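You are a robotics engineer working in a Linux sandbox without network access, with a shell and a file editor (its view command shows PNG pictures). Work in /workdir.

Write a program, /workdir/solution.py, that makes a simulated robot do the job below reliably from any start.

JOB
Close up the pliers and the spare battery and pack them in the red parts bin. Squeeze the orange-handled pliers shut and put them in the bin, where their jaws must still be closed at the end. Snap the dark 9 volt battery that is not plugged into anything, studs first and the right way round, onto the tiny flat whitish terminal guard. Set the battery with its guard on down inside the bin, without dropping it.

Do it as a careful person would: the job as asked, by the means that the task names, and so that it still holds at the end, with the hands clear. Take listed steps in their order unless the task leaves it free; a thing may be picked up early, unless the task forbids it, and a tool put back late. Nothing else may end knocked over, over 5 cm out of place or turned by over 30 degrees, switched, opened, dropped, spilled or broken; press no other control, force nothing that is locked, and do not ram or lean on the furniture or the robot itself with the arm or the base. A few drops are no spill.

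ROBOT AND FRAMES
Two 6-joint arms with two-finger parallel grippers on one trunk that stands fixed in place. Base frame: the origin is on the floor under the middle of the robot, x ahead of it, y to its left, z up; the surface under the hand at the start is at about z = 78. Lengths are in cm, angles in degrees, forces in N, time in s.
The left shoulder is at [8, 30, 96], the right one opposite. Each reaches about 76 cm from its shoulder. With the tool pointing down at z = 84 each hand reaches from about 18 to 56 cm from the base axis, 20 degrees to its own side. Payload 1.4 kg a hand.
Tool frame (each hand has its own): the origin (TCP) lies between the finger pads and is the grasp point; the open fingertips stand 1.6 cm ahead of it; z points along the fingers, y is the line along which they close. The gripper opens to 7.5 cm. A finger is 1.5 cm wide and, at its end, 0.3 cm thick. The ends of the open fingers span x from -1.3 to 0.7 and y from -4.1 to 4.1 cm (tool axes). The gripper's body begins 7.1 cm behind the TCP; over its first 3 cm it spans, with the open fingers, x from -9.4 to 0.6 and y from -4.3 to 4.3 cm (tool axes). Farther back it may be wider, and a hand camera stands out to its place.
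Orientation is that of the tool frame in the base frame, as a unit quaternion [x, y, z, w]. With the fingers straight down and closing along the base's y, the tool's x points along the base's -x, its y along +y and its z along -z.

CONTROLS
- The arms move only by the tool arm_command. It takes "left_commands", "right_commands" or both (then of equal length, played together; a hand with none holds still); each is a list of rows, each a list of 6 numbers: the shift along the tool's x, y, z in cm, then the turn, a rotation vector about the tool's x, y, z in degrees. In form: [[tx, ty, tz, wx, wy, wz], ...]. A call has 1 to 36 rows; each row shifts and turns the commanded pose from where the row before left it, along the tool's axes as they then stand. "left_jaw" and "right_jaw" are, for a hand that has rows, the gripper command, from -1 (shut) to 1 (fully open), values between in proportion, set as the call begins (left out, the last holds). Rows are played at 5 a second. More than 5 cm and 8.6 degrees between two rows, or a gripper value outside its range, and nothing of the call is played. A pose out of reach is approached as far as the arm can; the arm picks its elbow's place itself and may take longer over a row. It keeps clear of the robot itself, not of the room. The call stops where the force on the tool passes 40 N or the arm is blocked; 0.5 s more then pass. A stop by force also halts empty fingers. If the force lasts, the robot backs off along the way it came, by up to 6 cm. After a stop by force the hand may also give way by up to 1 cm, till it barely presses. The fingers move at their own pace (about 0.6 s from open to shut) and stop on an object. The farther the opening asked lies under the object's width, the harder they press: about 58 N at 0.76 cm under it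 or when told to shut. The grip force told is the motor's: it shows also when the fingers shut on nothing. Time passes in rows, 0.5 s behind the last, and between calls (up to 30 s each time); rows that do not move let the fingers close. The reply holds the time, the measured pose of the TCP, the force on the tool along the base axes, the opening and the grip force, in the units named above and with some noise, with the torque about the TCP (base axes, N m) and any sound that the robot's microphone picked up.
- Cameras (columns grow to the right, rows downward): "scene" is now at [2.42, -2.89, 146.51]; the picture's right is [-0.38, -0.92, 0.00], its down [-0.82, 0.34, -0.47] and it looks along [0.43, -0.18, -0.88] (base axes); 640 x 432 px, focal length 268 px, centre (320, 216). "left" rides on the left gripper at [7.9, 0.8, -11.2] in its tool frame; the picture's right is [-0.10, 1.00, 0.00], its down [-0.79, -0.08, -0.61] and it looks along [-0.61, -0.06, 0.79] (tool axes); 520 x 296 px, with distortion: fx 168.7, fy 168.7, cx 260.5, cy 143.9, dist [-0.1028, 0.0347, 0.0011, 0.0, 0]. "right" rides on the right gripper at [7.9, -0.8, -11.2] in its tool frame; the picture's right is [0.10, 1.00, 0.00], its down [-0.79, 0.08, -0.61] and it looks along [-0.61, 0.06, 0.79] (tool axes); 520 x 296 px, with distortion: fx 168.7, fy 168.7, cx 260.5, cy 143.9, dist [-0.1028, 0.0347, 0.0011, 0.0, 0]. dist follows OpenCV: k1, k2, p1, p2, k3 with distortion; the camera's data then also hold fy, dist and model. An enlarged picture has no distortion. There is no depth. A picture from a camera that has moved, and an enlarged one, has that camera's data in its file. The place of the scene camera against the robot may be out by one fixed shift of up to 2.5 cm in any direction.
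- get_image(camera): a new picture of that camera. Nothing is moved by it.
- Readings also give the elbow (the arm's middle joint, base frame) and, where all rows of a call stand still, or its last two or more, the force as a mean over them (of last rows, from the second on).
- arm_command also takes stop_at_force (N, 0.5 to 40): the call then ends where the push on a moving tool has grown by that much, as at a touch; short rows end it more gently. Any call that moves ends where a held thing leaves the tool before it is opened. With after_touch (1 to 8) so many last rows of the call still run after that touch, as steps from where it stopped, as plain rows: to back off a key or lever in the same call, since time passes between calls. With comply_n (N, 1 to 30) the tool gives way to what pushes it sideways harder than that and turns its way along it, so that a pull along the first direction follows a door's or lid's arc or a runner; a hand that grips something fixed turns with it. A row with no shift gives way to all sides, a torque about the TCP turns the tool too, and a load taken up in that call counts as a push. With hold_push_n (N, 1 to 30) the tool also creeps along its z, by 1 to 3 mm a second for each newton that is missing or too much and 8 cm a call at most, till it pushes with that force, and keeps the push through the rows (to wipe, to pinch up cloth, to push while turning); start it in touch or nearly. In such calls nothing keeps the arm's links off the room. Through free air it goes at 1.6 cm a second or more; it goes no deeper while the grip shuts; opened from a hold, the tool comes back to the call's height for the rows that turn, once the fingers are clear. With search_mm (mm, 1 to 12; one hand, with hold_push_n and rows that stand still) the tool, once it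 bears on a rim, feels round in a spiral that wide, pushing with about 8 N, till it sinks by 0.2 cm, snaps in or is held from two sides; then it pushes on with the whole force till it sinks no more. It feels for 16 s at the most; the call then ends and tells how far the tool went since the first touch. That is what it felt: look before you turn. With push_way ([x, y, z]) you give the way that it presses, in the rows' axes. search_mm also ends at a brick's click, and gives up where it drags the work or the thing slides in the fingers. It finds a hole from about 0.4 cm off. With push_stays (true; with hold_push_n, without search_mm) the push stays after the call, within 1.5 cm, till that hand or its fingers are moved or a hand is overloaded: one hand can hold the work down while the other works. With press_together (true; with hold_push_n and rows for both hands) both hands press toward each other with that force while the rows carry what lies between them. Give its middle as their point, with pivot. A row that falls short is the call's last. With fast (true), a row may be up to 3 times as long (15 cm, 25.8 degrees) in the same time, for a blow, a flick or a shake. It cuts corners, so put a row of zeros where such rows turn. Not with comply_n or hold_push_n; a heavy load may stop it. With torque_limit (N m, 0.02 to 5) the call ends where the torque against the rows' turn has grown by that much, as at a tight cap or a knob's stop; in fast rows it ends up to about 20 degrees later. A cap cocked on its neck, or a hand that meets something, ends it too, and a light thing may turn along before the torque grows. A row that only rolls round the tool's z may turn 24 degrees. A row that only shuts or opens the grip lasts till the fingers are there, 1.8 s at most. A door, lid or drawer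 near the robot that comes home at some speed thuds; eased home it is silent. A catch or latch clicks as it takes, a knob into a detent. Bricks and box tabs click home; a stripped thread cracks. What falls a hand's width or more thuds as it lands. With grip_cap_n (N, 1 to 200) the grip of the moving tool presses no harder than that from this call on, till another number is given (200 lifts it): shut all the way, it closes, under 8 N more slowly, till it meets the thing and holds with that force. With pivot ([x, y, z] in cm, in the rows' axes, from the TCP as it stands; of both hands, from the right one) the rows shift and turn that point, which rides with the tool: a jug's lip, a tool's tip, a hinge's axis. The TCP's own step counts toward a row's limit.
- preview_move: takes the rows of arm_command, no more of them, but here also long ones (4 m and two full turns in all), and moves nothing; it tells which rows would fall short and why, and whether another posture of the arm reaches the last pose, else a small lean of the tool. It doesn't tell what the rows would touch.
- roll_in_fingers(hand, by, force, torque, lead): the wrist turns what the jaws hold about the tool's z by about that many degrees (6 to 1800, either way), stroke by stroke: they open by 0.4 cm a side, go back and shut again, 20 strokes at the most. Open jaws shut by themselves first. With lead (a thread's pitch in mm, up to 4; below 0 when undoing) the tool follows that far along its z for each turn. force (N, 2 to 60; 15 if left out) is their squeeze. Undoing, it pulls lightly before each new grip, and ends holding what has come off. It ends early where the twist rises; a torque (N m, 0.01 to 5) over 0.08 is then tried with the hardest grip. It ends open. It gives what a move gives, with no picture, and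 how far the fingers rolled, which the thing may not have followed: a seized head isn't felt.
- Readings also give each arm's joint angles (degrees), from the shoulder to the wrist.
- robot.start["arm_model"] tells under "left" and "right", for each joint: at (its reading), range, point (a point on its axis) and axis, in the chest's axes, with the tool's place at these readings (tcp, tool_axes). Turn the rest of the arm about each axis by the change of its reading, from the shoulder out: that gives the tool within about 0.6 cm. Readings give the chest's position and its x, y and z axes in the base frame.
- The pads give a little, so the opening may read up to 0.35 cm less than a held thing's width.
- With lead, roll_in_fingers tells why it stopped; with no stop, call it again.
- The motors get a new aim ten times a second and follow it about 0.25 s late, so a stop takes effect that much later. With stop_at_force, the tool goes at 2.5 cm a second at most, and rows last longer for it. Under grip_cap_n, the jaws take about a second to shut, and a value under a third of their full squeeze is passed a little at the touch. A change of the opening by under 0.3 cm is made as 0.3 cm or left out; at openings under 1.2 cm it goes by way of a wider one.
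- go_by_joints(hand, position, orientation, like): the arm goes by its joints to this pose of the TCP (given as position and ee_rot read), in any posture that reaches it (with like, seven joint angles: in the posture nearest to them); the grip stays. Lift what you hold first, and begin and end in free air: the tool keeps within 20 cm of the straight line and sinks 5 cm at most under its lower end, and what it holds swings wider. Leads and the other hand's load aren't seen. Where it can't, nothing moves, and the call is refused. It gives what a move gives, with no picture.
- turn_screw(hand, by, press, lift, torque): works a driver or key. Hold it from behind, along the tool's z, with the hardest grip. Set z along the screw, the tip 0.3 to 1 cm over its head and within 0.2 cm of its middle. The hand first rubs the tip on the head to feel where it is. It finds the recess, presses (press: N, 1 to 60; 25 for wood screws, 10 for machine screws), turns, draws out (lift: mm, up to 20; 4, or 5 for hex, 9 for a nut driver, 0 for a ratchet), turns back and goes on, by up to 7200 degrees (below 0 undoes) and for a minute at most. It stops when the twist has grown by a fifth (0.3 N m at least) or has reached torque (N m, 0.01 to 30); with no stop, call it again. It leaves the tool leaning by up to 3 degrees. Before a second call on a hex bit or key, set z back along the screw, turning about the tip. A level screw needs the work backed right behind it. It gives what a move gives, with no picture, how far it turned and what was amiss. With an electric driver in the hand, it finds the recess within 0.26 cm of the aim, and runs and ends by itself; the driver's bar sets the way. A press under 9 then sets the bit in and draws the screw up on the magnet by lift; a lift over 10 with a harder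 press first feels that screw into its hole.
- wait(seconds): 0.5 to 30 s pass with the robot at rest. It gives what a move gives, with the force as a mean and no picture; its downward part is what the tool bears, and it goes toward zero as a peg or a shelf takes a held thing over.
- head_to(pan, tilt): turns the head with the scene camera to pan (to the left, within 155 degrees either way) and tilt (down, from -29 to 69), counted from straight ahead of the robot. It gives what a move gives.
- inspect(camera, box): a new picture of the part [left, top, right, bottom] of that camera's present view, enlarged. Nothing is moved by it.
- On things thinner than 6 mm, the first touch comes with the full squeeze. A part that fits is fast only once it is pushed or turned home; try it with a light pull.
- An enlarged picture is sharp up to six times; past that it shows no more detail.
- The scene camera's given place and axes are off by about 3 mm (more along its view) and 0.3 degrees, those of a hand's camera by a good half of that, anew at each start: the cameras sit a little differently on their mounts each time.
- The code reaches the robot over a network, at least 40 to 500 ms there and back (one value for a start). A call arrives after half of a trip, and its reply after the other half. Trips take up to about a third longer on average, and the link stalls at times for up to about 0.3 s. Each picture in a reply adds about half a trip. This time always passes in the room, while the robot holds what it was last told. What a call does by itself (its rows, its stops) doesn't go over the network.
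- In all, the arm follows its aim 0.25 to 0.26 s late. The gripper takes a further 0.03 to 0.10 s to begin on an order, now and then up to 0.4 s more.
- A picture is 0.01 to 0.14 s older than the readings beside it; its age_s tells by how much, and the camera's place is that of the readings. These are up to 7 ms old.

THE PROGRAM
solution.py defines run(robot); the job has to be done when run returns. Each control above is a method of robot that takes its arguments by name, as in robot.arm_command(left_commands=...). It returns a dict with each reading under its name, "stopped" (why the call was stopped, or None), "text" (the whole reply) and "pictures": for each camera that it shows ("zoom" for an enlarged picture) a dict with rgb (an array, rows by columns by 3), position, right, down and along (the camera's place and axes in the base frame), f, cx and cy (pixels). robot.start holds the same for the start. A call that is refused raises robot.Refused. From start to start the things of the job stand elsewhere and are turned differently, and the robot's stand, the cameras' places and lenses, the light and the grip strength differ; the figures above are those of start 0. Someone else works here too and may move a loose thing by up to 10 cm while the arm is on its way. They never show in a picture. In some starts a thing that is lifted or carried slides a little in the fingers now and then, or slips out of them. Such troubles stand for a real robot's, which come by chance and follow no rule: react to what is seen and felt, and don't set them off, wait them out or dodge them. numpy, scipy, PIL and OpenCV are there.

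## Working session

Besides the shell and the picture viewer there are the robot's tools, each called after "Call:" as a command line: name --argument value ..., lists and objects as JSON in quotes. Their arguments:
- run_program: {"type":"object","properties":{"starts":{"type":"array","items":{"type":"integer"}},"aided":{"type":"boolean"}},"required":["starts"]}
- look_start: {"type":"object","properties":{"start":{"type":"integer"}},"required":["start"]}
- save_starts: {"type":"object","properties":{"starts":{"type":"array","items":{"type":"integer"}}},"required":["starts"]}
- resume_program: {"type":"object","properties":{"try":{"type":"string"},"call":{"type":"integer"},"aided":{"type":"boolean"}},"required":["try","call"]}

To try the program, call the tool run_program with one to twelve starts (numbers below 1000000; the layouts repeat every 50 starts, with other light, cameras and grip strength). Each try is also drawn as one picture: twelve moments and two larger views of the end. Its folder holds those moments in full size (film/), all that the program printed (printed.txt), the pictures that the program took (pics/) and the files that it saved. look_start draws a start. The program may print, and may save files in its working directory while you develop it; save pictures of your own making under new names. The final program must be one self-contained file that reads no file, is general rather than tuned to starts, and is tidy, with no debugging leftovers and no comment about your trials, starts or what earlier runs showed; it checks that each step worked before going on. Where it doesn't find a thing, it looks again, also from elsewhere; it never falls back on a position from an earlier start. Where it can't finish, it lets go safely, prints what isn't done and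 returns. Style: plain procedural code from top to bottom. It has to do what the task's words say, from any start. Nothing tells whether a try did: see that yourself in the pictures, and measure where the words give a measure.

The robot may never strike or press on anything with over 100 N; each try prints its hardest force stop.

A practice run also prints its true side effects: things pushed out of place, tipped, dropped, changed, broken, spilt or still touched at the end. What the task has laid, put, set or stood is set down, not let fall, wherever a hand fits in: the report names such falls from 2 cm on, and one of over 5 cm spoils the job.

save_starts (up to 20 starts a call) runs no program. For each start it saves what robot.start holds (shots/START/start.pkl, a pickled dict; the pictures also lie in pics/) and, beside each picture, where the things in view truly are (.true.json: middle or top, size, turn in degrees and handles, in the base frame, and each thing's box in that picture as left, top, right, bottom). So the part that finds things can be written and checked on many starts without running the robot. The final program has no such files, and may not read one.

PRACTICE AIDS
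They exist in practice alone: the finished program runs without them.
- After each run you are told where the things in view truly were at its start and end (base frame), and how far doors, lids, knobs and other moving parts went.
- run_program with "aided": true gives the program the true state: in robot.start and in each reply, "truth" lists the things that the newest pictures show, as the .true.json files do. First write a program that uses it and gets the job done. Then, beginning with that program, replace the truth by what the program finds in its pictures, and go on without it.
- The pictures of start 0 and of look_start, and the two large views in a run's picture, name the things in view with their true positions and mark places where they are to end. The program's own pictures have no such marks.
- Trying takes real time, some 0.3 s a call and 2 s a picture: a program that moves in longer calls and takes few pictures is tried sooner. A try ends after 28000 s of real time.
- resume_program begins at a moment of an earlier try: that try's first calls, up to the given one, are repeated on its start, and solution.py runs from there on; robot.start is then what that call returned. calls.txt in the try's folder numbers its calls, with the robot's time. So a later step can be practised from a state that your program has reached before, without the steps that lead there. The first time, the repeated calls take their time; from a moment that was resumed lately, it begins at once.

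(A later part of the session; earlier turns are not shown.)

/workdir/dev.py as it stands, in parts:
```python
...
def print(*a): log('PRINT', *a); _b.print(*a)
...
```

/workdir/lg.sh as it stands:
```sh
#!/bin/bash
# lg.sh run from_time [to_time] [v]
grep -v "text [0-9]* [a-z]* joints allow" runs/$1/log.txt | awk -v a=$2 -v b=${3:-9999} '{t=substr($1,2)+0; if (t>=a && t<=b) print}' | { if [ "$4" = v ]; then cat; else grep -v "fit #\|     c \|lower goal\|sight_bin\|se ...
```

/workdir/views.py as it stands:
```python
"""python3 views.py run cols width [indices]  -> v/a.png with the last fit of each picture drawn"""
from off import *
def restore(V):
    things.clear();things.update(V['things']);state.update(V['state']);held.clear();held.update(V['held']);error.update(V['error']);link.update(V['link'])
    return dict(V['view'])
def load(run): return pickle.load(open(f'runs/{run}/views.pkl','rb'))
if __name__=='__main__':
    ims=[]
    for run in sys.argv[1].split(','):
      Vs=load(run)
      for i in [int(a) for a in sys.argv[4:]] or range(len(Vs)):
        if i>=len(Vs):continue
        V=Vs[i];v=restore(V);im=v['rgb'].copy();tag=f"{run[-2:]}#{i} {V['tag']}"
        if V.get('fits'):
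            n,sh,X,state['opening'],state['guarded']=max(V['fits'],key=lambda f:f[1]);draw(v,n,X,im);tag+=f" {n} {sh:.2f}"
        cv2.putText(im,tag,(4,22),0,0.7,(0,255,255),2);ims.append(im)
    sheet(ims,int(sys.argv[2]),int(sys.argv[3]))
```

```bash
cd /workdir && W=170 ./lg.sh 031_start4 60 280 v | grep "fit #\|check_grip\|find\|route\|choose" | grep -v "bin 0\.\|bin 1\." | cut -c1-170 | tail -32; python3 - <<'EOF'
from views import *
Vs=load('031_start4')
print([(i,V['tag'],V['fits'][0][0],[round(f[1],2) for f in V['fits']]) for i,V in enumerate(Vs[:75]) if V.get('fits') and V['fits'][0][0]=='battery'])
EOF
```

```text
[76] fit #14 right pliers 0.65 moved [-0.02 -0.24 -0.32] [ 0.02 -0.02 0.88]
[76] fit #14 right pliers 0.50 moved [ 0. -0.06 -0.13] [ 0.01 -0.01 2.77]
[96] fit #15 right pliers 0.53 moved [-0.12 -0.19 -0.13] [-0.26 0.28 2.07]
[96] fit #15 right pliers 0.88 moved [ 0.32 0.37 -0.02] [ 7.97 -0.86 4.47]
[96] check_grip -> slid 1.03 gap 6.46 in tool [-3.65 0.18 2.45] now [ 40.53 -29.14 81.84] y-91.1 t1.1 TRUE [41.9, -24.0, 82.8] y-91.0 t0 pivot [40.6, -28.3, 82.8] open -0
[96] choose -> pliers right width 6.46 grip z [ 0.16 -0.02 -0.99] goal [ 61.66 -19.47 78.65] y-83.6 t14.9 final True
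[96] route -> right to [ 60.94 -15.72 84.83] q [ 13. 63. 38. 65. -6. 102.] least 0.21 top 98 call 68
[106] fit #17 right pliers 0.88 moved [-0.03 0.02 0.03] [0.58 0.19 0.57]
[106] check_grip -> slid 0.26 gap 6.46 in tool [-3.63 0.16 2.41] now [ 61.71 -21.67 89.67] y-77.0 t20.1 TRUE [61.8, -17.1, 90.2] y-76.0 t18 pivot [61.7, -21.5, 90.3] open
[106] route -> right to [ 60.94 -15.72 84.83] q [ 12. 63. 38. 66. -5. 101.] least 0.22 top 107 call 74
[177] fit #31 right pliers 0.34 moved [ 0.01 0.01 -0.03] [-0.06 -0.03 0.18]
[177] fit #31 right pliers 0.82 moved [ 0.12 -0.38 -0.04] [-4.97 0.3 0.03]
[177] check_grip -> slid 4.87 gap 6.42 in tool [-5.38 0.27 2.63] now [ 61.75 -21.25 82.64] y-85.7 t15.6 TRUE [62.4, -15.8, 83.4] y-87.0 t25 pivot [61.3, -19.9, 84.9] open
[177] choose -> pliers right width 6.42 grip z [-0.12 0.01 -0.99] goal [ 61.47 -19.33 78.67] y-86.0 t11.6 final True
[177] route -> right to [ 60.73 -14.42 86.03] q [ 10. 62. 41. 63. 8. 101.] least 0.41 top 96 call 131
[191] fit #32 right pliers 0.47 moved [ 0.04 -0.02 -0.06] [-0.19 0.01 0.3 ]
[191] fit #32 right pliers 0.79 moved [-0.03 0.06 0.18] [-1.09 -0.44 0.05]
[191] check_grip -> slid 3.03 gap 6.32 in tool [-5.75 0.32 2.08] now [ 62.17 -21.84 90.63] y-77.6 t31.2 TRUE [61.6, -16.4, 90.6] y-82.0 t41 pivot [61.0, -20.3, 92.6] open
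[191] choose -> pliers right width 6.32 grip z [-0.34 0.03 -0.94] goal [ 60.97 -19.7 79.46] y-88.1 t8.8 final True
[191] route -> right to [ 60.51 -14.74 87.03] q [ 7. 64. 36. 68. 16. 101.] least 0.15 top 97 call 140
[197] fit #33 right pliers 0.73 moved [-0.01 -0.29 -0.08] [-0.49 -0.03 -0.32]
[197] check_grip -> slid 0.36 gap 6.32 in tool [-6.05 0.3 2.08] now [ 61.33 -22.13 87.38] y-86.6 t13.5 TRUE [62.0, -16.7, 89.0] y-89.0 t24 pivot [60.8, -20.8, 90.3] open 
[197] route -> right to [ 60.51 -14.74 87.03] q [ 7. 64. 36. 68. 16. 101.] least 0.03 top 98 call 143
[226] fit #39 right pliers 0.63 moved [-0.01 -0.01 -0.02] [-0.13 0.1 0.15]
[226] fit #39 right pliers 0.78 moved [-0.02 -0.01 0.24] [-0.91 0.08 0.03]
[226] check_grip -> slid 0.07 gap 6.3 in tool [-6.06 0.29 2.09] now [ 60.88 -19.92 83.12] y-88.3 t8.7 TRUE [61.7, -14.3, 84.7] y-89.0 t23 pivot [60.5, -18.3, 86.3] open -
[261] route -> right to [ 35.92 -38.83 98.63] q [-25. -1. 105. 63. 33. -66.] least 1.41 top 99 call 194
[279] find -> bin [ 59.5 -15. 78. ] y-0.5 t0.0 share 0.90 open 0 head -1.12 TRUE [59.6, -13.8, 84.2] y0.0 t0
[279] find -> pliers None share 0.00 open 0 head -1.12 TRUE [62.1, -14.0, 79.3] y-86.0 t0 pivot [61.2, -18.3, 79.3] open 0.0
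[279] find -> battery [57.71 13.7 82.65] y-88.9 t180.0 share 0.77 open 0 head -1.12 TRUE [58.0, 15.0, 80.3] y-90.0 t0
[279] find -> guard [46.15 -3.46 78. ] y-13.9 t0.0 share 1.00 open 0 head -1.12 TRUE [46.6, -2.2, 78.3] y-14.0 t0
[279] route -> right to [ 54.24 -24.98 96.67] q [ -0. 33. 69. 54. 35. -55.] least 4.61 top 99 call 211
[(4, 'scene', 'battery', [np.float64(0.54), np.float64(0.57), np.float64(0.37), np.float64(0.7), np.float64(0.81)]), (43, 'scene', 'battery', [np.float64(0.77)]), (68, 'scene', 'battery', [np.float64(0.81)])]
```

```bash
cd /workdir && ls && wc -l src/*.py && cat src/a_shapes.py src/b_plan.py
```

```text
bak
build.sh
dev.py
e1.py
e2.py
e3.py
e4.py
e5.py
e6.py
e7.py
ed.py
err.pkl
fitbin0.py
kin.py
lg.sh
lib0.py
lib1.py
lib2.py
log.txt
mont.py
o1.txt
o2.txt
off.py
old
p.py
pick.py
pics
runs
shots
show.py
sm.sh
solution.py
src
start0
studs.pkl
t1.py
t10.py
t11.py
t12.py
t13.py
t14.py
t15.py
t16.py
t17.py
t18.py
t19.py
t2.py
t20.py
t21.py
t22.py
t23.py
t24.py
t25.py
t26.py
t27.py
t28.py
t29.py
t3.py
t30.py
t31.py
t32.py
t33.py
t34.py
t35.py
t4.py
t40.py
t41.py
t42.py
t5.py
t6.py
t7.py
t8.py
t9.py
tab.py
top.py
tr.py
v
views.py
vis.py
x1.py
x2.py
x3.py
x4.py
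x5.py
x6.py
x7.py
x8.py
  247 src/a_shapes.py
  318 src/b_plan.py
  289 src/c_sight.py
  181 src/d_motion.py
  149 src/e_look.py
  249 src/f_job.py
 1433 total
"""Squeezes the pliers shut and packs them in the red bin, then snaps the spare battery onto its guard and packs it too.

Poses are 4 x 4 matrices in cm. The things are found by fitting their outlines to the pictures. The hands do not lie
quite where their readings say, so before each close move a hand's own camera is used to set its readings right.
"""
import functools
import itertools

import cv2
import numpy as np
from numpy.linalg import inv, norm
from scipy.spatial import ConvexHull
from scipy.spatial.transform import Rotation

TABLE = 78.0
FULL_GAP = 7.5
SIDE = {"left": 1, "right": -1}

link = {}       # the robot and its newest readings
cameras = {}    # for each camera: its whole view; for a hand's camera, as seen from the tool
error = {}      # for each hand: the shift and turn from its reading to where it is seen to be
wanted = {}     # for each hand: the reading that it was last sent to
aim = {}        # for each hand: the pose that its motors are told, which its soft joints stay short of
things = {}     # for each thing: its pose
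state = {}      # what else is known of the things
held = {}       # the thing that is carried: its name, the hand, its pose in the tool frame and the fingers' gap
dice = np.random.default_rng(0)


class Trouble(Exception):
    """A step did not work."""


# ---------------------------------------------------------------- poses

def turn(axes, degrees):
    return Rotation.from_euler(axes, degrees, degrees=True).as_matrix()


def rotation(vector):
    return Rotation.from_rotvec(vector, degrees=True).as_matrix()


def rotation_vector(axes):
    return Rotation.from_matrix(axes).as_rotvec(degrees=True)


def frame(place=(0, 0, 0), axes=np.eye(3)):
    place, axes = np.asarray(place, float), np.asarray(axes)
    pose = np.zeros(np.broadcast_shapes(place.shape[:-1], axes.shape[:-2]) + (4, 4))
    pose[..., :3, :3], pose[..., :3, 3], pose[..., 3, 3] = axes, place, 1
    return pose


def apply(pose, points):
    points = np.asarray(points, float)
    if points.ndim == 1:
        return pose[..., :3, :3] @ points + pose[..., :3, 3]
    return points @ np.swapaxes(pose[..., :3, :3], -1, -2) + pose[..., None, :3, 3]


def moved(pose, shift):
    return frame(pose[..., :3, 3] + shift, pose[..., :3, :3])


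def raised(pose, height):
    return moved(pose, np.multiply.outer(height, (0, 0, 1)))


def turned(pose, axes, about):
    return frame(about - axes @ about, axes) @ pose


def squared(pose, way, about):
    """The pose, turned till the nearest of its axes lies along the way."""
    shares = way @ pose[:3, :3]
    nearest = abs(shares).argmax()
    return turned(pose, Rotation.align_vectors(way, pose[:3, nearest] * np.sign(shares[nearest]))[0].as_matrix(), about)


def difference(pose, other):
    """The shift and the rotation vector that lead from one pose to the other."""
    return other[..., :3, 3] - pose[..., :3, 3], rotation_vector(other[..., :3, :3] @ inv(pose[..., :3, :3]))


def between(pose, other, share):
    shift, angle = difference(pose, other)
    return frame(pose[:3, 3] + np.multiply.outer(share, shift), rotation(np.multiply.outer(share, angle)) @ pose[:3, :3])


def pointing(yaw, pitch=0.0):
    """Tool axes with the fingers down, the hand's camera looking toward yaw, the fingers swung that way by pitch."""
    return turn("z", yaw) @ np.diag([-1.0, 1, -1]) @ turn("y", -pitch)


# ---------------------------------------------------------------- shapes

GREYER, DARKER, BRIGHTER = (-0.5, -0.5, 1), (-0.33, -0.33, -0.33), (0.33, 0.33, 0.33)
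GREY, RED, CASE, GRIP, GRIP_ON_RED, LABEL, CREASE = range(7)    # kinds of edge; the last two lie inside a thing's outline
CUES = {GREY: [GREYER], RED: [(1, -1.6, 0.3)], CASE: [GREYER, DARKER], GRIP: [(0.26, -1.3, 1.04), (0.09, 0, -0.09)],
        GRIP_ON_RED: [GREYER, (-0.4, 2, -1.6)], LABEL: [DARKER], CREASE: [DARKER, BRIGHTER]}    # mixes of colour that show them
CIRCLE = [(np.cos(a), np.sin(a)) for a in np.arange(16) * np.pi / 8]
BIN_FLOOR = 0.4
GUARD_TOP = 0.4
STUDS_MEET = 0.6        # the battery's height over the table when its studs bear on the guard's
PLIERS_OPEN = 30


def block(xs, ys, zs):
    return np.array(list(itertools.product(xs, ys, zs)), float)


def rounded_block(xs, ys, zs, radius):
    corners = block(xs, ys, zs)
    signs = np.sign(corners - corners.mean(0))
    ways = block((0, 1), (0, 1), (0, 1))[1:]
    ways /= norm(ways, axis=1)[:, None]
    return (corners[:, None] + signs[:, None] * (ways - 1) * radius).reshape(-1, 3)


def disc(x, y, radius, zs):
    return np.array([(x + radius * c, y + radius * s, z) for c, s in CIRCLE for z in zs])


def piece(corners, cue=None, spacing=0.5):
    """A convex piece. Each point along its edges comes with the edge's way and the normals of the two faces there."""
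    hull = ConvexHull(corners)
    normals, edges = hull.equations[:, :3], []
    for k, face in enumerate(hull.simplices):
        for i, other in enumerate(hull.neighbors[k]):
            if k < other and normals[k] @ normals[other] < 0.9999:
                a, b = corners[np.delete(face, i)]
                count = round(norm(b - a) / spacing)
                edges += [(a + (b - a) * (j + 0.5) / count, (b - a) / norm(b - a), normals[k], normals[other]) for j in range(count)]
    return {"corners": corners[hull.vertices], "planes": np.unique(hull.equations.round(5), axis=0),
            "edges": np.reshape(edges, (-1, 4, 3)), "cue": cue}


def shape(pieces, spacing=1.0):
    """A body made of convex pieces, with points spread over it about that far apart."""
    points = np.vstack([part["corners"] for part in pieces] + [part["edges"][:, 0] for part in pieces])
    outermost = (points @ block(*[(-1, 0, 1)] * 3).T).argmax(0)
    points = points[np.union1d(outermost, np.unique(np.round(points / spacing * 2), axis=0, return_index=True)[1])]
    drawn = [part for part in pieces if part["cue"] is not None] or pieces
    return {"pieces": pieces, "points": points, "middle": (points.min(0) + points.max(0)) / 2, "size": norm(np.ptp(points, axis=0)),
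            "edges": np.vstack([part["edges"] for part in drawn]),
            "cues": np.concatenate([[part["cue"]] * len(part["edges"]) for part in drawn])}


@functools.cache
def pliers_shape(opening, face):
    """Origin under the pivot, x toward the jaws. The curved handle lies toward +y, or with face -1 toward -y."""
    curved = [(-0.6, 1.3, 2.5), (-1.7, 0.35, 3.35), (-2.8, 0.35, 3.42), (-4.6, 1.2, 3.48), (-7, 1.52, 3.92), (-10, 1.72, 4.18),
              (-12, 1.75, 3.92), (-13.3, 1.65, 3.5), (-14.05, 1.9, 3.0), (-14.35, 2.3, 2.55)]
    straight = [(-1.6, 1.1, 2.3), (-2, 0.65, 2.9), (-3.2, 0.27, 3.24), (-5.3, 0.58, 2.67), (-11.5, 0.27, 2.6), (-13.5, 0.42, 2.44),
                (-14.7, 0.65, 2.2), (-15.2, 1.0, 1.85), (-15.4, 1.3, 1.55)]
    jaw = np.array([(x, y, z) for x, y in [(0.5, -1.55), (2, -1.5), (4, -1.15), (5.95, -0.5), (5.95, 0), (0.5, 0)] for z in (0.45, 1.35)])
    pieces = [piece(disc(0, 0, 1.25, (0.3, 1.5)))]
    for sections, side in ((curved, face), (straight, -face)):
        rings = [[(x, (inner + outer + (outer - inner) * c) / 2, 0.9 + min(0.4 * (outer - inner), 0.9) * s) for c, s in CIRCLE]
                 for x, inner, outer in sections]
        half = [(np.array(a + b), GRIP) for a, b in zip(rings, rings[1:])] + [(jaw, GREY), (block((-1.7, 0.2), (0, 1.6), (0.6, 1.2)), None)]
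        pieces += [piece(corners * [1, side, 1] @ turn("z", side * opening / 2), cue, 0.4) for corners, cue in half]
    return shape(pieces, 2.0)


@functools.cache
def bin_shape():
    """Origin under the middle, the low front wall toward -y."""
    pieces = []
    for xs, ys, height in (((-1, -0.96), (-1, 1), 12.5), ((0.96, 1), (-1, 1), 12.5), ((-1, 1), (0.96, 1), 12.5),
                           ((-1, 1), (-1, -0.97), 6.15), ((-1, 1), (-1, 1), BIN_FLOOR)):
        corners = block(xs, ys, (0, height))
        corners[:, :2] *= [7.0, 11.3] + corners[:, 2:] * 0.036
        pieces.append(piece(corners, RED, 0.4))
    return shape(pieces)


def guard_plate(top):
    return piece(rounded_block((-1.51, 1.51), (-1.01, 1.01), (top - GUARD_TOP, top), 0.04), GREY, 0.08)


@functools.cache
def guard_shape():
    """Origin under the middle, the ring toward +x and the small stud toward -x."""
    top = piece(block((-1.49, 1.49), (-0.99, 0.99), (GUARD_TOP - 0.02, GUARD_TOP - 0.01)), CREASE, 0.16)
    return shape([guard_plate(GUARD_TOP), top, piece(block((-1, 1), (-0.35, 0.35), (0.3, 0.6)))])


@functools.cache
def battery_shape(guarded):
    """Origin between the ends of the studs, the small one toward +x; the labels' dark parts end short of that end."""
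    case = piece(rounded_block((-1.3, 1.3), (-0.85, 0.85), (0.25, 4.65), 0.1), CASE, 0.1)
    labels = piece(block((-1.1, 1.1), (-0.85, 0.85), (1.44, 4.5)), LABEL, 0.1)
    labels["edges"] = labels["edges"][(labels["edges"][:, 0, 2] < 1.45) & (abs(labels["edges"][:, 1, 0]) > 0.9)]
    return shape([case, labels, piece(block((-1, 0.9), (-0.35, 0.35), (0, 0.3)))] + [guard_plate(0)] * guarded)


def shape_of(name):
    if name == "pliers":
        return pliers_shape(state["opening"], state["face"])
    if name == "battery":
        return battery_shape(state["guarded"])
    return bin_shape() if name == "bin" else guard_shape()


def hand_shape(hand, gap):
    return gripper_shape(SIDE[hand], round(gap * 5) / 5)


@functools.cache
def gripper_shape(side, gap):
    """In the tool frame: the fingers, the gripper's body, the wrist, the camera and its stalk."""
    tip = block((-0.8, 0.6), (0, 0.3), (1.6,))
    middle = np.array([(0.7, 0, -1.5), (-3.4, 0, -1.5), (-3.4, 0.6, -1.5), (0.7, 0.9, -1.5)])
    root = block((-9.5, 0.8), (0, 2.3), (-5.3, -7.1))
    parts = [(np.vstack(pair) + [0, gap / 2, 0]) * [1, way, 1] for pair in ((tip, middle), (middle, root)) for way in (1, -1)]
    parts += [block((-9.6, 0.8), (-4.3, 4.3), (-8.5, -5.8)), block((-9.4, -7), (-1.5, 1.5), (-11.3, -8.5)),
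              disc(-4.4, 0, 3, (-8.5, -21))[np.arange(32) % 4 < 2],
              block((-1.1, 1.1), (-1.1, 1.1), (-1.1, 1.1)) @ turn("y", 38) + [8.7, 0.85 * side, -12.0],
              np.vstack([block((x,), (y - 0.4, y + 0.4), (-12.3, -11.4)) for x, y in ((-1.5, 0), (7.5, 0.8 * side))])]
    return shape([piece(corners, spacing=1.0) for corners in parts])


def middle_of(name, pose):
    return apply(pose, shape_of(name)["middle"])


def lowest(poses, points):
    return (poses[..., 2, :3] @ points.T).min(-1) + poses[..., 2, 3]


def resting(name, poses, floor=TABLE):
    return raised(poses, floor - lowest(poses, shape_of(name)["points"]))


def in_bin(name, pose):
    return name != "bin" and "bin" in things and (abs(apply(inv(things["bin"]), middle_of(name, pose))[:2]) < (7, 11.3)).all()


def is_packed(name):
    return name in things and name != held.get("name") and in_bin(name, things[name])


def levelled(name, pose):
    """The nearest pose in which the thing rests on one of its sides."""
    return resting(name, squared(pose, (0, 0, 1), middle_of(name, pose)), TABLE + BIN_FLOOR * in_bin(name, pose))


# ---------------------------------------------------------------- the arms

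UPPER_ARM, FOREARM, ELBOW_STRAIGHT, WRIST, HAND, OFFSET = 26.4, 25.23, 13.76, 7.4, 16.63, 4.4
LEAST_BEND = 14     # degrees; a straighter arm cannot be steered finely
TRUNK = 12          # cm ahead of the shoulders that the wrist has to stay
LEVEL_TOOL = np.array([[0, 0, 1.0], [0, 1, 0], [-1, 0, 0]])


def shoulder(hand):
    return np.array([6.0, 30 * SIDE[hand], 96])


def as_seen(hand, pose):
    shift, axes = error[hand]
    return frame(pose[..., :3, 3] + shift, axes @ pose[..., :3, :3])


def as_read(hand, pose):
    shift, axes = error[hand]
    return frame(pose[..., :3, 3] - shift, axes.T @ pose[..., :3, :3])


def reading(hand):
    return frame(link[hand + "_position"], Rotation.from_quat(link[hand + "_ee_rot"]).as_matrix())


def tool(hand):
    return as_seen(hand, reading(hand))


def gap_of(hand):
    return link[hand + "_finger_gap"]


def joints(hand, poses):
    """The six joint angles that come nearest to tool poses, and how many degrees they keep from the arm's limits."""
    poses = as_read(hand, poses.reshape(-1, 4, 4))
    wrist = apply(poses, (-OFFSET, 0, -HAND)) - shoulder(hand)
    swing = np.degrees(np.arctan2(wrist[:, 1], wrist[:, 0]))
    axes = turn("z", -swing[:, None]) @ poses[:, :3, :3]
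    dip, slant = np.arctan2(-axes[:, 2, 2], axes[:, 0, 2]), np.arcsin(np.clip(axes[:, 1, 2], -1, 1))
    out = np.hypot(wrist[:, 0], wrist[:, 1]) - 2 - WRIST * np.cos(dip)
    up = wrist[:, 2] + WRIST * np.sin(dip)
    span = np.hypot(out, up)
    bend = np.arccos(np.clip((span ** 2 - UPPER_ARM ** 2 - FOREARM ** 2) / (2 * UPPER_ARM * FOREARM), -1, np.cos(np.radians(LEAST_BEND))))
    lean = 90 - np.degrees(np.arctan2(up, out) + np.arctan2(FOREARM * np.sin(bend), UPPER_ARM + FOREARM * np.cos(bend)))
    elbow = np.degrees(bend) + ELBOW_STRAIGHT
    dip, slant = np.degrees(dip), np.degrees(slant)
    rest = np.swapaxes(turn("YZ", np.c_[dip, slant]) @ LEVEL_TOOL, 1, 2) @ axes
    q = np.c_[swing, lean, elbow, dip - lean - elbow + 90, slant, np.degrees(np.arctan2(rest[:, 1, 0], rest[:, 0, 0]))]
    slack = [(UPPER_ARM + FOREARM - span - 0.2) * 5, (wrist[:, 0] - TRUNK) * 4, lean + 40, 165 - elbow,
             88 - abs(q[:, 3]), 80 - abs(slant), 118 - abs(q[:, 5])]
    return q, np.min(slack, axis=0)


def tool_poses(hand, q):
    """The tool poses for rows of joint angles."""
    swing, lean, elbow, flex, slant, roll = q.reshape(-1, 6).T
    dip = lean + elbow - 90 + flex
    falls = np.radians([lean - 90, lean + elbow - 90 - ELBOW_STRAIGHT, dip])
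    lengths = np.array([UPPER_ARM, FOREARM, WRIST])
    out, up = 2 + lengths @ np.cos(falls), -lengths @ np.sin(falls)
    wrist = shoulder(hand) + np.c_[out * np.cos(np.radians(swing)), out * np.sin(np.radians(swing)), up]
    axes = turn("ZYZ", np.c_[swing, dip, slant]) @ LEVEL_TOOL @ turn("z", roll[:, None])
    return as_seen(hand, frame(wrist + axes @ [OFFSET, 0, HAND], axes))


def parked(hand):
    """Out of the head's view and the other arm's way, with the hand's camera toward the middle of the table."""
    return as_seen(hand, frame((36, 38 * SIDE[hand], 99), pointing(-45 * SIDE[hand], 35)))


def other_hand(hand):
    return "left" if hand == "right" else "right"


# ---------------------------------------------------------------- room to move

AMPLE = 3.0         # cm of room that are as good as any more
HOVER = 4.0         # cm above its goal from which a hand goes straight down
PLAY_TO_GRIP, PLAY_TO_LEAVE = 1.6, 0.7      # cm by which the fingers stand wider than the thing
BIN_WALLS = [((-7.5, -11.75, 0), (-6.9, 11.75, 12.5)), ((6.9, -11.75, 0), (7.5, 11.75, 12.5)),
             ((-7.5, 11.3, 0), (7.5, 11.75, 12.5)), ((-7.5, 10.4, 10.5), (7.5, 11.75, 12.5)),
             ((-7.5, -11.75, 0), (7.5, -10.75, 6.2))]


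def boxes_of(name, pose):
    """Boxes (pose, low corner, high corner) that enclose a thing."""
    if name == "bin":
        return [(pose, low, high) for low, high in BIN_WALLS]
    if name == "pliers":
        boxes = []
        for side, length, width in ((state["face"], 14.4, 4.2), (-state["face"], 15.4, 3.0)):
            half = pose @ frame(axes=turn("z", -side * state["opening"] / 2))
            for corners in (block((-length, -0.5), (0, side * width), (0, 1.8)), block((-0.5, 6), (0, -side * 1.6), (0, 1.4))):
                boxes.append((half, corners.min(0), corners.max(0)))
        return boxes
    return [(pose, shape_of(name)["points"].min(0), shape_of(name)["points"].max(0))]


def obstacles(hand, *left_out):
    boxes = [box for name, pose in things.items() if name not in left_out for box in boxes_of(name, pose)]
    return boxes + [(parked(other_hand(hand)), (-13, -8, -35), (12, 8, 3))]


def distance(poses, points, boxes):
    """For each pose, how near the points that ride with it come to the boxes."""
    poses = poses.reshape(-1, 4, 4)
    near = np.full(len(poses), 2 * AMPLE)
    points = np.vstack([points.T, np.ones(len(points))]).astype("f4")
    bounds = block(*zip(points[:3].min(1), points[:3].max(1)))
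    for pose, low, high in boxes:
        local = inv(moved(pose, pose[:3, :3] @ np.add(low, high) / 2)) @ poses
        half = (np.subtract(high, low) / 2).astype("f4")
        around = apply(local, bounds)
        close = np.flatnonzero((np.maximum(around.min(1), -around.max(1)) - half).max(1) < near)
        for some in np.array_split(close, len(close) // 100 + 1):
            out = abs(local[some, :3].astype("f4") @ points) - half[:, None]
            gaps = np.sqrt((np.maximum(out, 0) ** 2).sum(1)) + np.minimum(out.max(1), 0)
            near[some] = np.minimum(near[some], gaps.min(1))
    return near


def slack_as_room(slack):
    return (slack - 1) / 4


def room_to_work(hand, poses, gap, boxes, seeing):
    """The room that the hand has at these poses and above them; only its fingertips may come near the table.

    Where it has to see what it does, the line from its camera to its fingertips needs room too.
    """
    points = hand_shape(hand, gap)["points"]
    poses = np.concatenate([poses, raised(poses, HOVER / 2)])
    room = np.minimum(lowest(poses, points[points[:, 2] < -3]) - TABLE, slack_as_room(joints(hand, poses)[1]))
    room[room > -2] = np.minimum(room[room > -2], distance(poses[room > -2], points, boxes))
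    if seeing:
        room[room > -2] = np.minimum(room[room > -2], 2 * distance(poses[room > -2], np.linspace((8, 0, -11), (0, 0, 1), 25), boxes))
    return np.minimum(room.reshape(2, -1).min(0), AMPLE)


def room_to_pass(hand, poses):
    """The room that the hand and its load have at these poses."""
    points = hand_shape(hand, gap_of(hand))["points"]
    if held.get("hand") == hand:
        points = np.vstack([points, apply(held["pose"], shape_of(held["name"])["points"])])
    return np.minimum(distance(poses, points, obstacles(hand, held.get("name"))), lowest(poses, points) - TABLE + 0.5)


def route(hand, goal):
    """A way for the hand: even moves of the joints through two turning points, which are shifted till there is room."""
    ends = np.array([tool(hand), goal])
    first, last = joints(hand, ends)[0]
    stations = np.r_[np.linspace(0, 1, 8, endpoint=False), np.linspace(1, 2, 14, endpoint=False), np.linspace(2, 3, 9)]
    tries = np.zeros((32, 2, 6))
    tries[:, :, 2] = list(itertools.product((0, 4, 8, 12), repeat=2)) * 2
    outward = ends[:, :3, 3] - shoulder(hand)
    tries[16:, :, 3:] = np.cross(outward / norm(outward, axis=1)[:, None], (0, 0, 1.5)) * tries[16:, :, 2:3]
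    for spread in np.geomspace(3, 0.4, 14):
        offsets = tries.reshape(-1, 6)
        around = np.tile(ends, (len(tries), 1, 1))
        q, slack = joints(hand, frame(around[:, :3, 3] + offsets[:, :3], rotation(offsets[:, 3:]) @ around[:, :3, :3]))
        corners = np.concatenate([np.tile(first, (len(tries), 1, 1)), q.reshape(-1, 2, 6), np.tile(last, (len(tries), 1, 1))], 1)
        poses = tool_poses(hand, blend(stations) @ corners)
        room = np.c_[room_to_pass(hand, poses).reshape(len(tries), -1), slack_as_room(slack).reshape(-1, 2)]
        tight = np.exp(-2 * np.maximum(room, 0)) - 4 * np.minimum(room, 0)
        cost = tight[:, 1:].max(1) + 3 * tight.mean(1) + 0.001 * norm(tries * [1, 1, 1, 0.4, 0.4, 0.4], axis=2).sum(1)
        best = cost.argmin()
        way, least = corners[best], room[best, 2:].min()
        if least > AMPLE - 0.5:
            break
        changes = dice.normal(size=tries.shape) * (dice.random(tries.shape) < 0.3) * [1, 1, 1, 3, 3, 2] * spread
        tries = tries[best] + changes * (np.arange(len(tries)) > 0)[:, None, None]
    return tool_poses(hand, blend(np.linspace(0, 3, 601)) @ way), least


def blend(stations):
    return np.maximum(1 - abs(stations[:, None] - np.arange(4)), 0)


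# ---------------------------------------------------------------- where to grip and where to put

def grips_of(name):
    """Ways to grip a thing: the hand, the tool's pose in the thing's frame, the width between the fingers and a dislike.

    After repeated trouble the dislikes are shuffled somewhat, so that other grips get their turn.
    """
    if name == "jaws":
        holds = [((ahead, 0, 0.9), 0.8, yaw, 4.2, (4.2 - ahead) / 4) for ahead in (4.2, 3.2) for yaw in (0, 180)]
    elif name == "pliers":
        holds = [((-4, 0.1 * state["face"], 0.9), 0.9, yaw, 6.5, 0) for yaw in (0, 180)]
    elif name == "guard":
        holds = [((0, 0, 0.2), 1.4, yaw + skew, 2 + yaw % 180 / 90 + abs(skew) / 20, abs(skew) / 60)
                 for yaw in range(0, 360, 90) for skew in (-20, 0, 20)]
    else:
        holds = [((0, 0, 3.85), 0.85, yaw, 2.6 if yaw % 180 else 1.7, 0) for yaw in range(0, 360, 90)]
    pitches = (-40, *range(-20, 61, 10)) if name == "battery" else range(-20, 51, 10)
    whims, doubt = np.random.default_rng(state["troubles"]), 0.15 * max(state["troubles"] - 1, 0)
    return [(hand, frame(point - pointing(yaw, pitch) @ (-0.1, 0, depth), pointing(yaw, pitch)), width,
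             dislike + abs(pitch - 15) / 200 + doubt * whims.random())
            for hand in SIDE for point, depth, yaw, width, dislike in holds for pitch in pitches]


def present_grip():
    return [(held["hand"], inv(held["pose"]), held["gap"], 0)] if held else []


def on_floor(poses, floor=TABLE):
    """The tool poses, raised where the fingertips would lie under the floor."""
    return raised(poses, np.maximum(floor - lowest(poses, block((-0.8, 0.6), (0,), (1.6,))), 0))


def rooms(name, poses, grips, onto=None, play=PLAY_TO_GRIP):
    """The room for each grip (rows) with the thing at each of the poses (columns), and the fingers open by so much more.

    To set it onto another thing, the camera must see past it and the wrist must stand over it, which limits the pitch.
    A narrow grip is a last resort for that, since the camera cannot tell how the row of studs tilts in it.
    """
    boxes = {hand: obstacles(hand, name, onto) for hand in {grip[0] for grip in grips}}
    room = np.array([room_to_work(hand, on_floor(poses @ grip), min(width + play, FULL_GAP), boxes[hand], onto or play == PLAY_TO_GRIP)
                     for hand, grip, width, _ in grips])
    pitches = np.degrees(np.arcsin([[-grip[1][2, 0]] for grip in grips]))
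    most = np.minimum((16 - abs(pitches - 17)) / 3, [[AMPLE if grip[2] > 2 else 0.3] for grip in grips])
    return np.minimum(room, most) if onto else room


def goals_in_bin(name):
    """For each grip the best pose that is found for the thing on the bin's floor, and what the pose itself is worth.

    The pliers point toward the arm that will bring the battery, since there is room for that beside their jaws.
    """
    body, boxes, goals = shape_of(name), obstacles("left", name), []
    draws = np.random.default_rng(state["troubles"])
    spread, steepest = ((2, 0.1, 6, 15, 2), 33) if name == "pliers" else ((3, 5, 60, 6, 6), 13)
    ways = (np.sign(things["bin"][0, 0] * (things["bin"][1, 3] - 6)) * 90,) if name == "pliers" else (-90, 90)
    for grip in grips_of(name) + present_grip():
        tries = draws.normal(size=(120, 5)) * spread + np.outer(draws.choice(ways, 120), (0, 0, 1, 0, 0))
        for shrink in np.geomspace(0.6, 0.1, 9):
            poses = frame(np.clip(tries[:, :3], (-5, -9, 0), (5, 9, 0)), turn("ZXY", tries[:, 2:])) @ frame(-body["middle"])
            poses = resting(name, things["bin"] @ poses, TABLE + BIN_FLOOR)
            tilt = norm(tries[:, 3:], axis=1)
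            own = enough(distance(poses, body["points"], boxes) + 0.3) - 0.3 * (tilt / steepest) ** 2 - np.maximum(tilt - steepest, 0)
            worth = own + enough(rooms(name, poses, [grip], play=PLAY_TO_LEAVE)[0])
            best = np.argsort(-worth)[:4]
            if worth[best[0]] < -60 * shrink:
                break
            tries = np.vstack([tries[best], np.repeat(tries[best], 12, axis=0) + draws.normal(size=(48, 5)) * spread * shrink])
        goals.append((poses[best[0]], own[best[0]]))
    return [np.array(column) for column in zip(*goals)]


def free_around(points):
    """How much free table there is around the places under the points."""
    cells = np.clip(np.round((points[..., :2] - GRID[0, 0, :2]) * 4).astype(int), 0, np.array(GRID.shape[:2]) - 1)
    return state["free"][cells[..., 0], cells[..., 1]]


def goals_on_table(name):
    """Poses for the thing on free table, and what they are worth."""
    places = GRID[::12, ::12][state["free"][::12, ::12] > 3.5]
    places = places[norm(places[:, :2] - (38, 0), axis=1).argsort()[:80]]
    turns = frame(axes=turn("z", np.arange(0, 360, 30.0)[:, None])) @ frame(-shape_of(name)["middle"])
    poses = resting(name, (frame(places)[:, None] @ turns).reshape(-1, 4, 4))
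    poses = poses[free_around(apply(poses, shape_of(name)["points"])).min(1) > 1]
    poses = poses[distance(poses, shape_of(name)["points"], obstacles("left", name)) > 2]
    return poses, -norm(middle_of(name, poses) - middle_of(name, things[name]), axis=1) / 200


def ease_of_snapping(poses):
    """What poses of the guard are worth for the battery to be set onto it, at best with the grip that picks it up."""
    grips = present_grip() if held.get("name") == "battery" else grips_of("battery")
    here = AMPLE if held.get("name") == "battery" else rooms("battery", things["battery"][None], grips)
    there = rooms("battery", raised(poses, STUDS_MEET), grips, "guard", PLAY_TO_LEAVE)
    return (enough(there) + np.maximum(enough(here), -0.6)).max(0)


def goals_for_guard(name):
    poses, nearness = goals_on_table(name)
    return poses, nearness + 2 * ease_of_snapping(poses) - np.maximum(6 - free_around(poses[:, :3, 3]), 0) / 20


def goals_on_guard(_):
    return raised(things["guard"], STUDS_MEET)[None], np.zeros(1)


def choose(name, goals, onto=None):
    """The hand, grip, width and pose for the next move of a thing toward one of the goals, and whether that ends there.

    Where no grip has room both here and at a goal, the move ends on the table, where the thing can be gripped anew.
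    """
    poses, own = goals
    grips = grips_of(name)
    now = present_grip() or grips
    dislikes, dislike_now = (np.array([grip[3:] for grip in some]) for some in (grips, now))
    here = np.full((1, 1), AMPLE) if held else rooms(name, things[name][None], grips)
    there = rooms(name, poses, now, onto, PLAY_TO_LEAVE)
    worth = enough(here) + enough(there) + own - dislike_now
    grip, goal = np.unravel_index(worth.argmax(), worth.shape)
    best, least, move = worth[grip, goal], min(here[grip, 0], there[grip, goal]), (*now[grip][:3], poses[goal], True)
    stops, nearness = goals_on_table(name)
    if least < 1.5 and len(stops):
        at_stop = rooms(name, stops, grips)
        at_goal = rooms(name, poses, grips, onto, PLAY_TO_LEAVE) if held else there
        onward = (enough(at_stop) + (enough(at_goal) + own).max(1)[:, None] - dislikes).max(0)
        worth = enough(here) + enough(rooms(name, stops, now) if held else at_stop) - dislike_now + onward + nearness - (0.6 if held else 0.25)
        grip, stop = np.unravel_index(worth.argmax(), worth.shape)
        if worth[grip, stop] > best:
            best, move = worth[grip, stop], (*now[grip][:3], stops[stop], False)
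    if best < enough(-0.4):
        raise Trouble(f"no hand has room to move the {name}")
    return move


def enough(room):
    """What so much room is worth: the first centimetre counts most."""
    return -1.5 * np.exp(-np.maximum(room, 0)) + 9 * np.minimum(room, 0)
```

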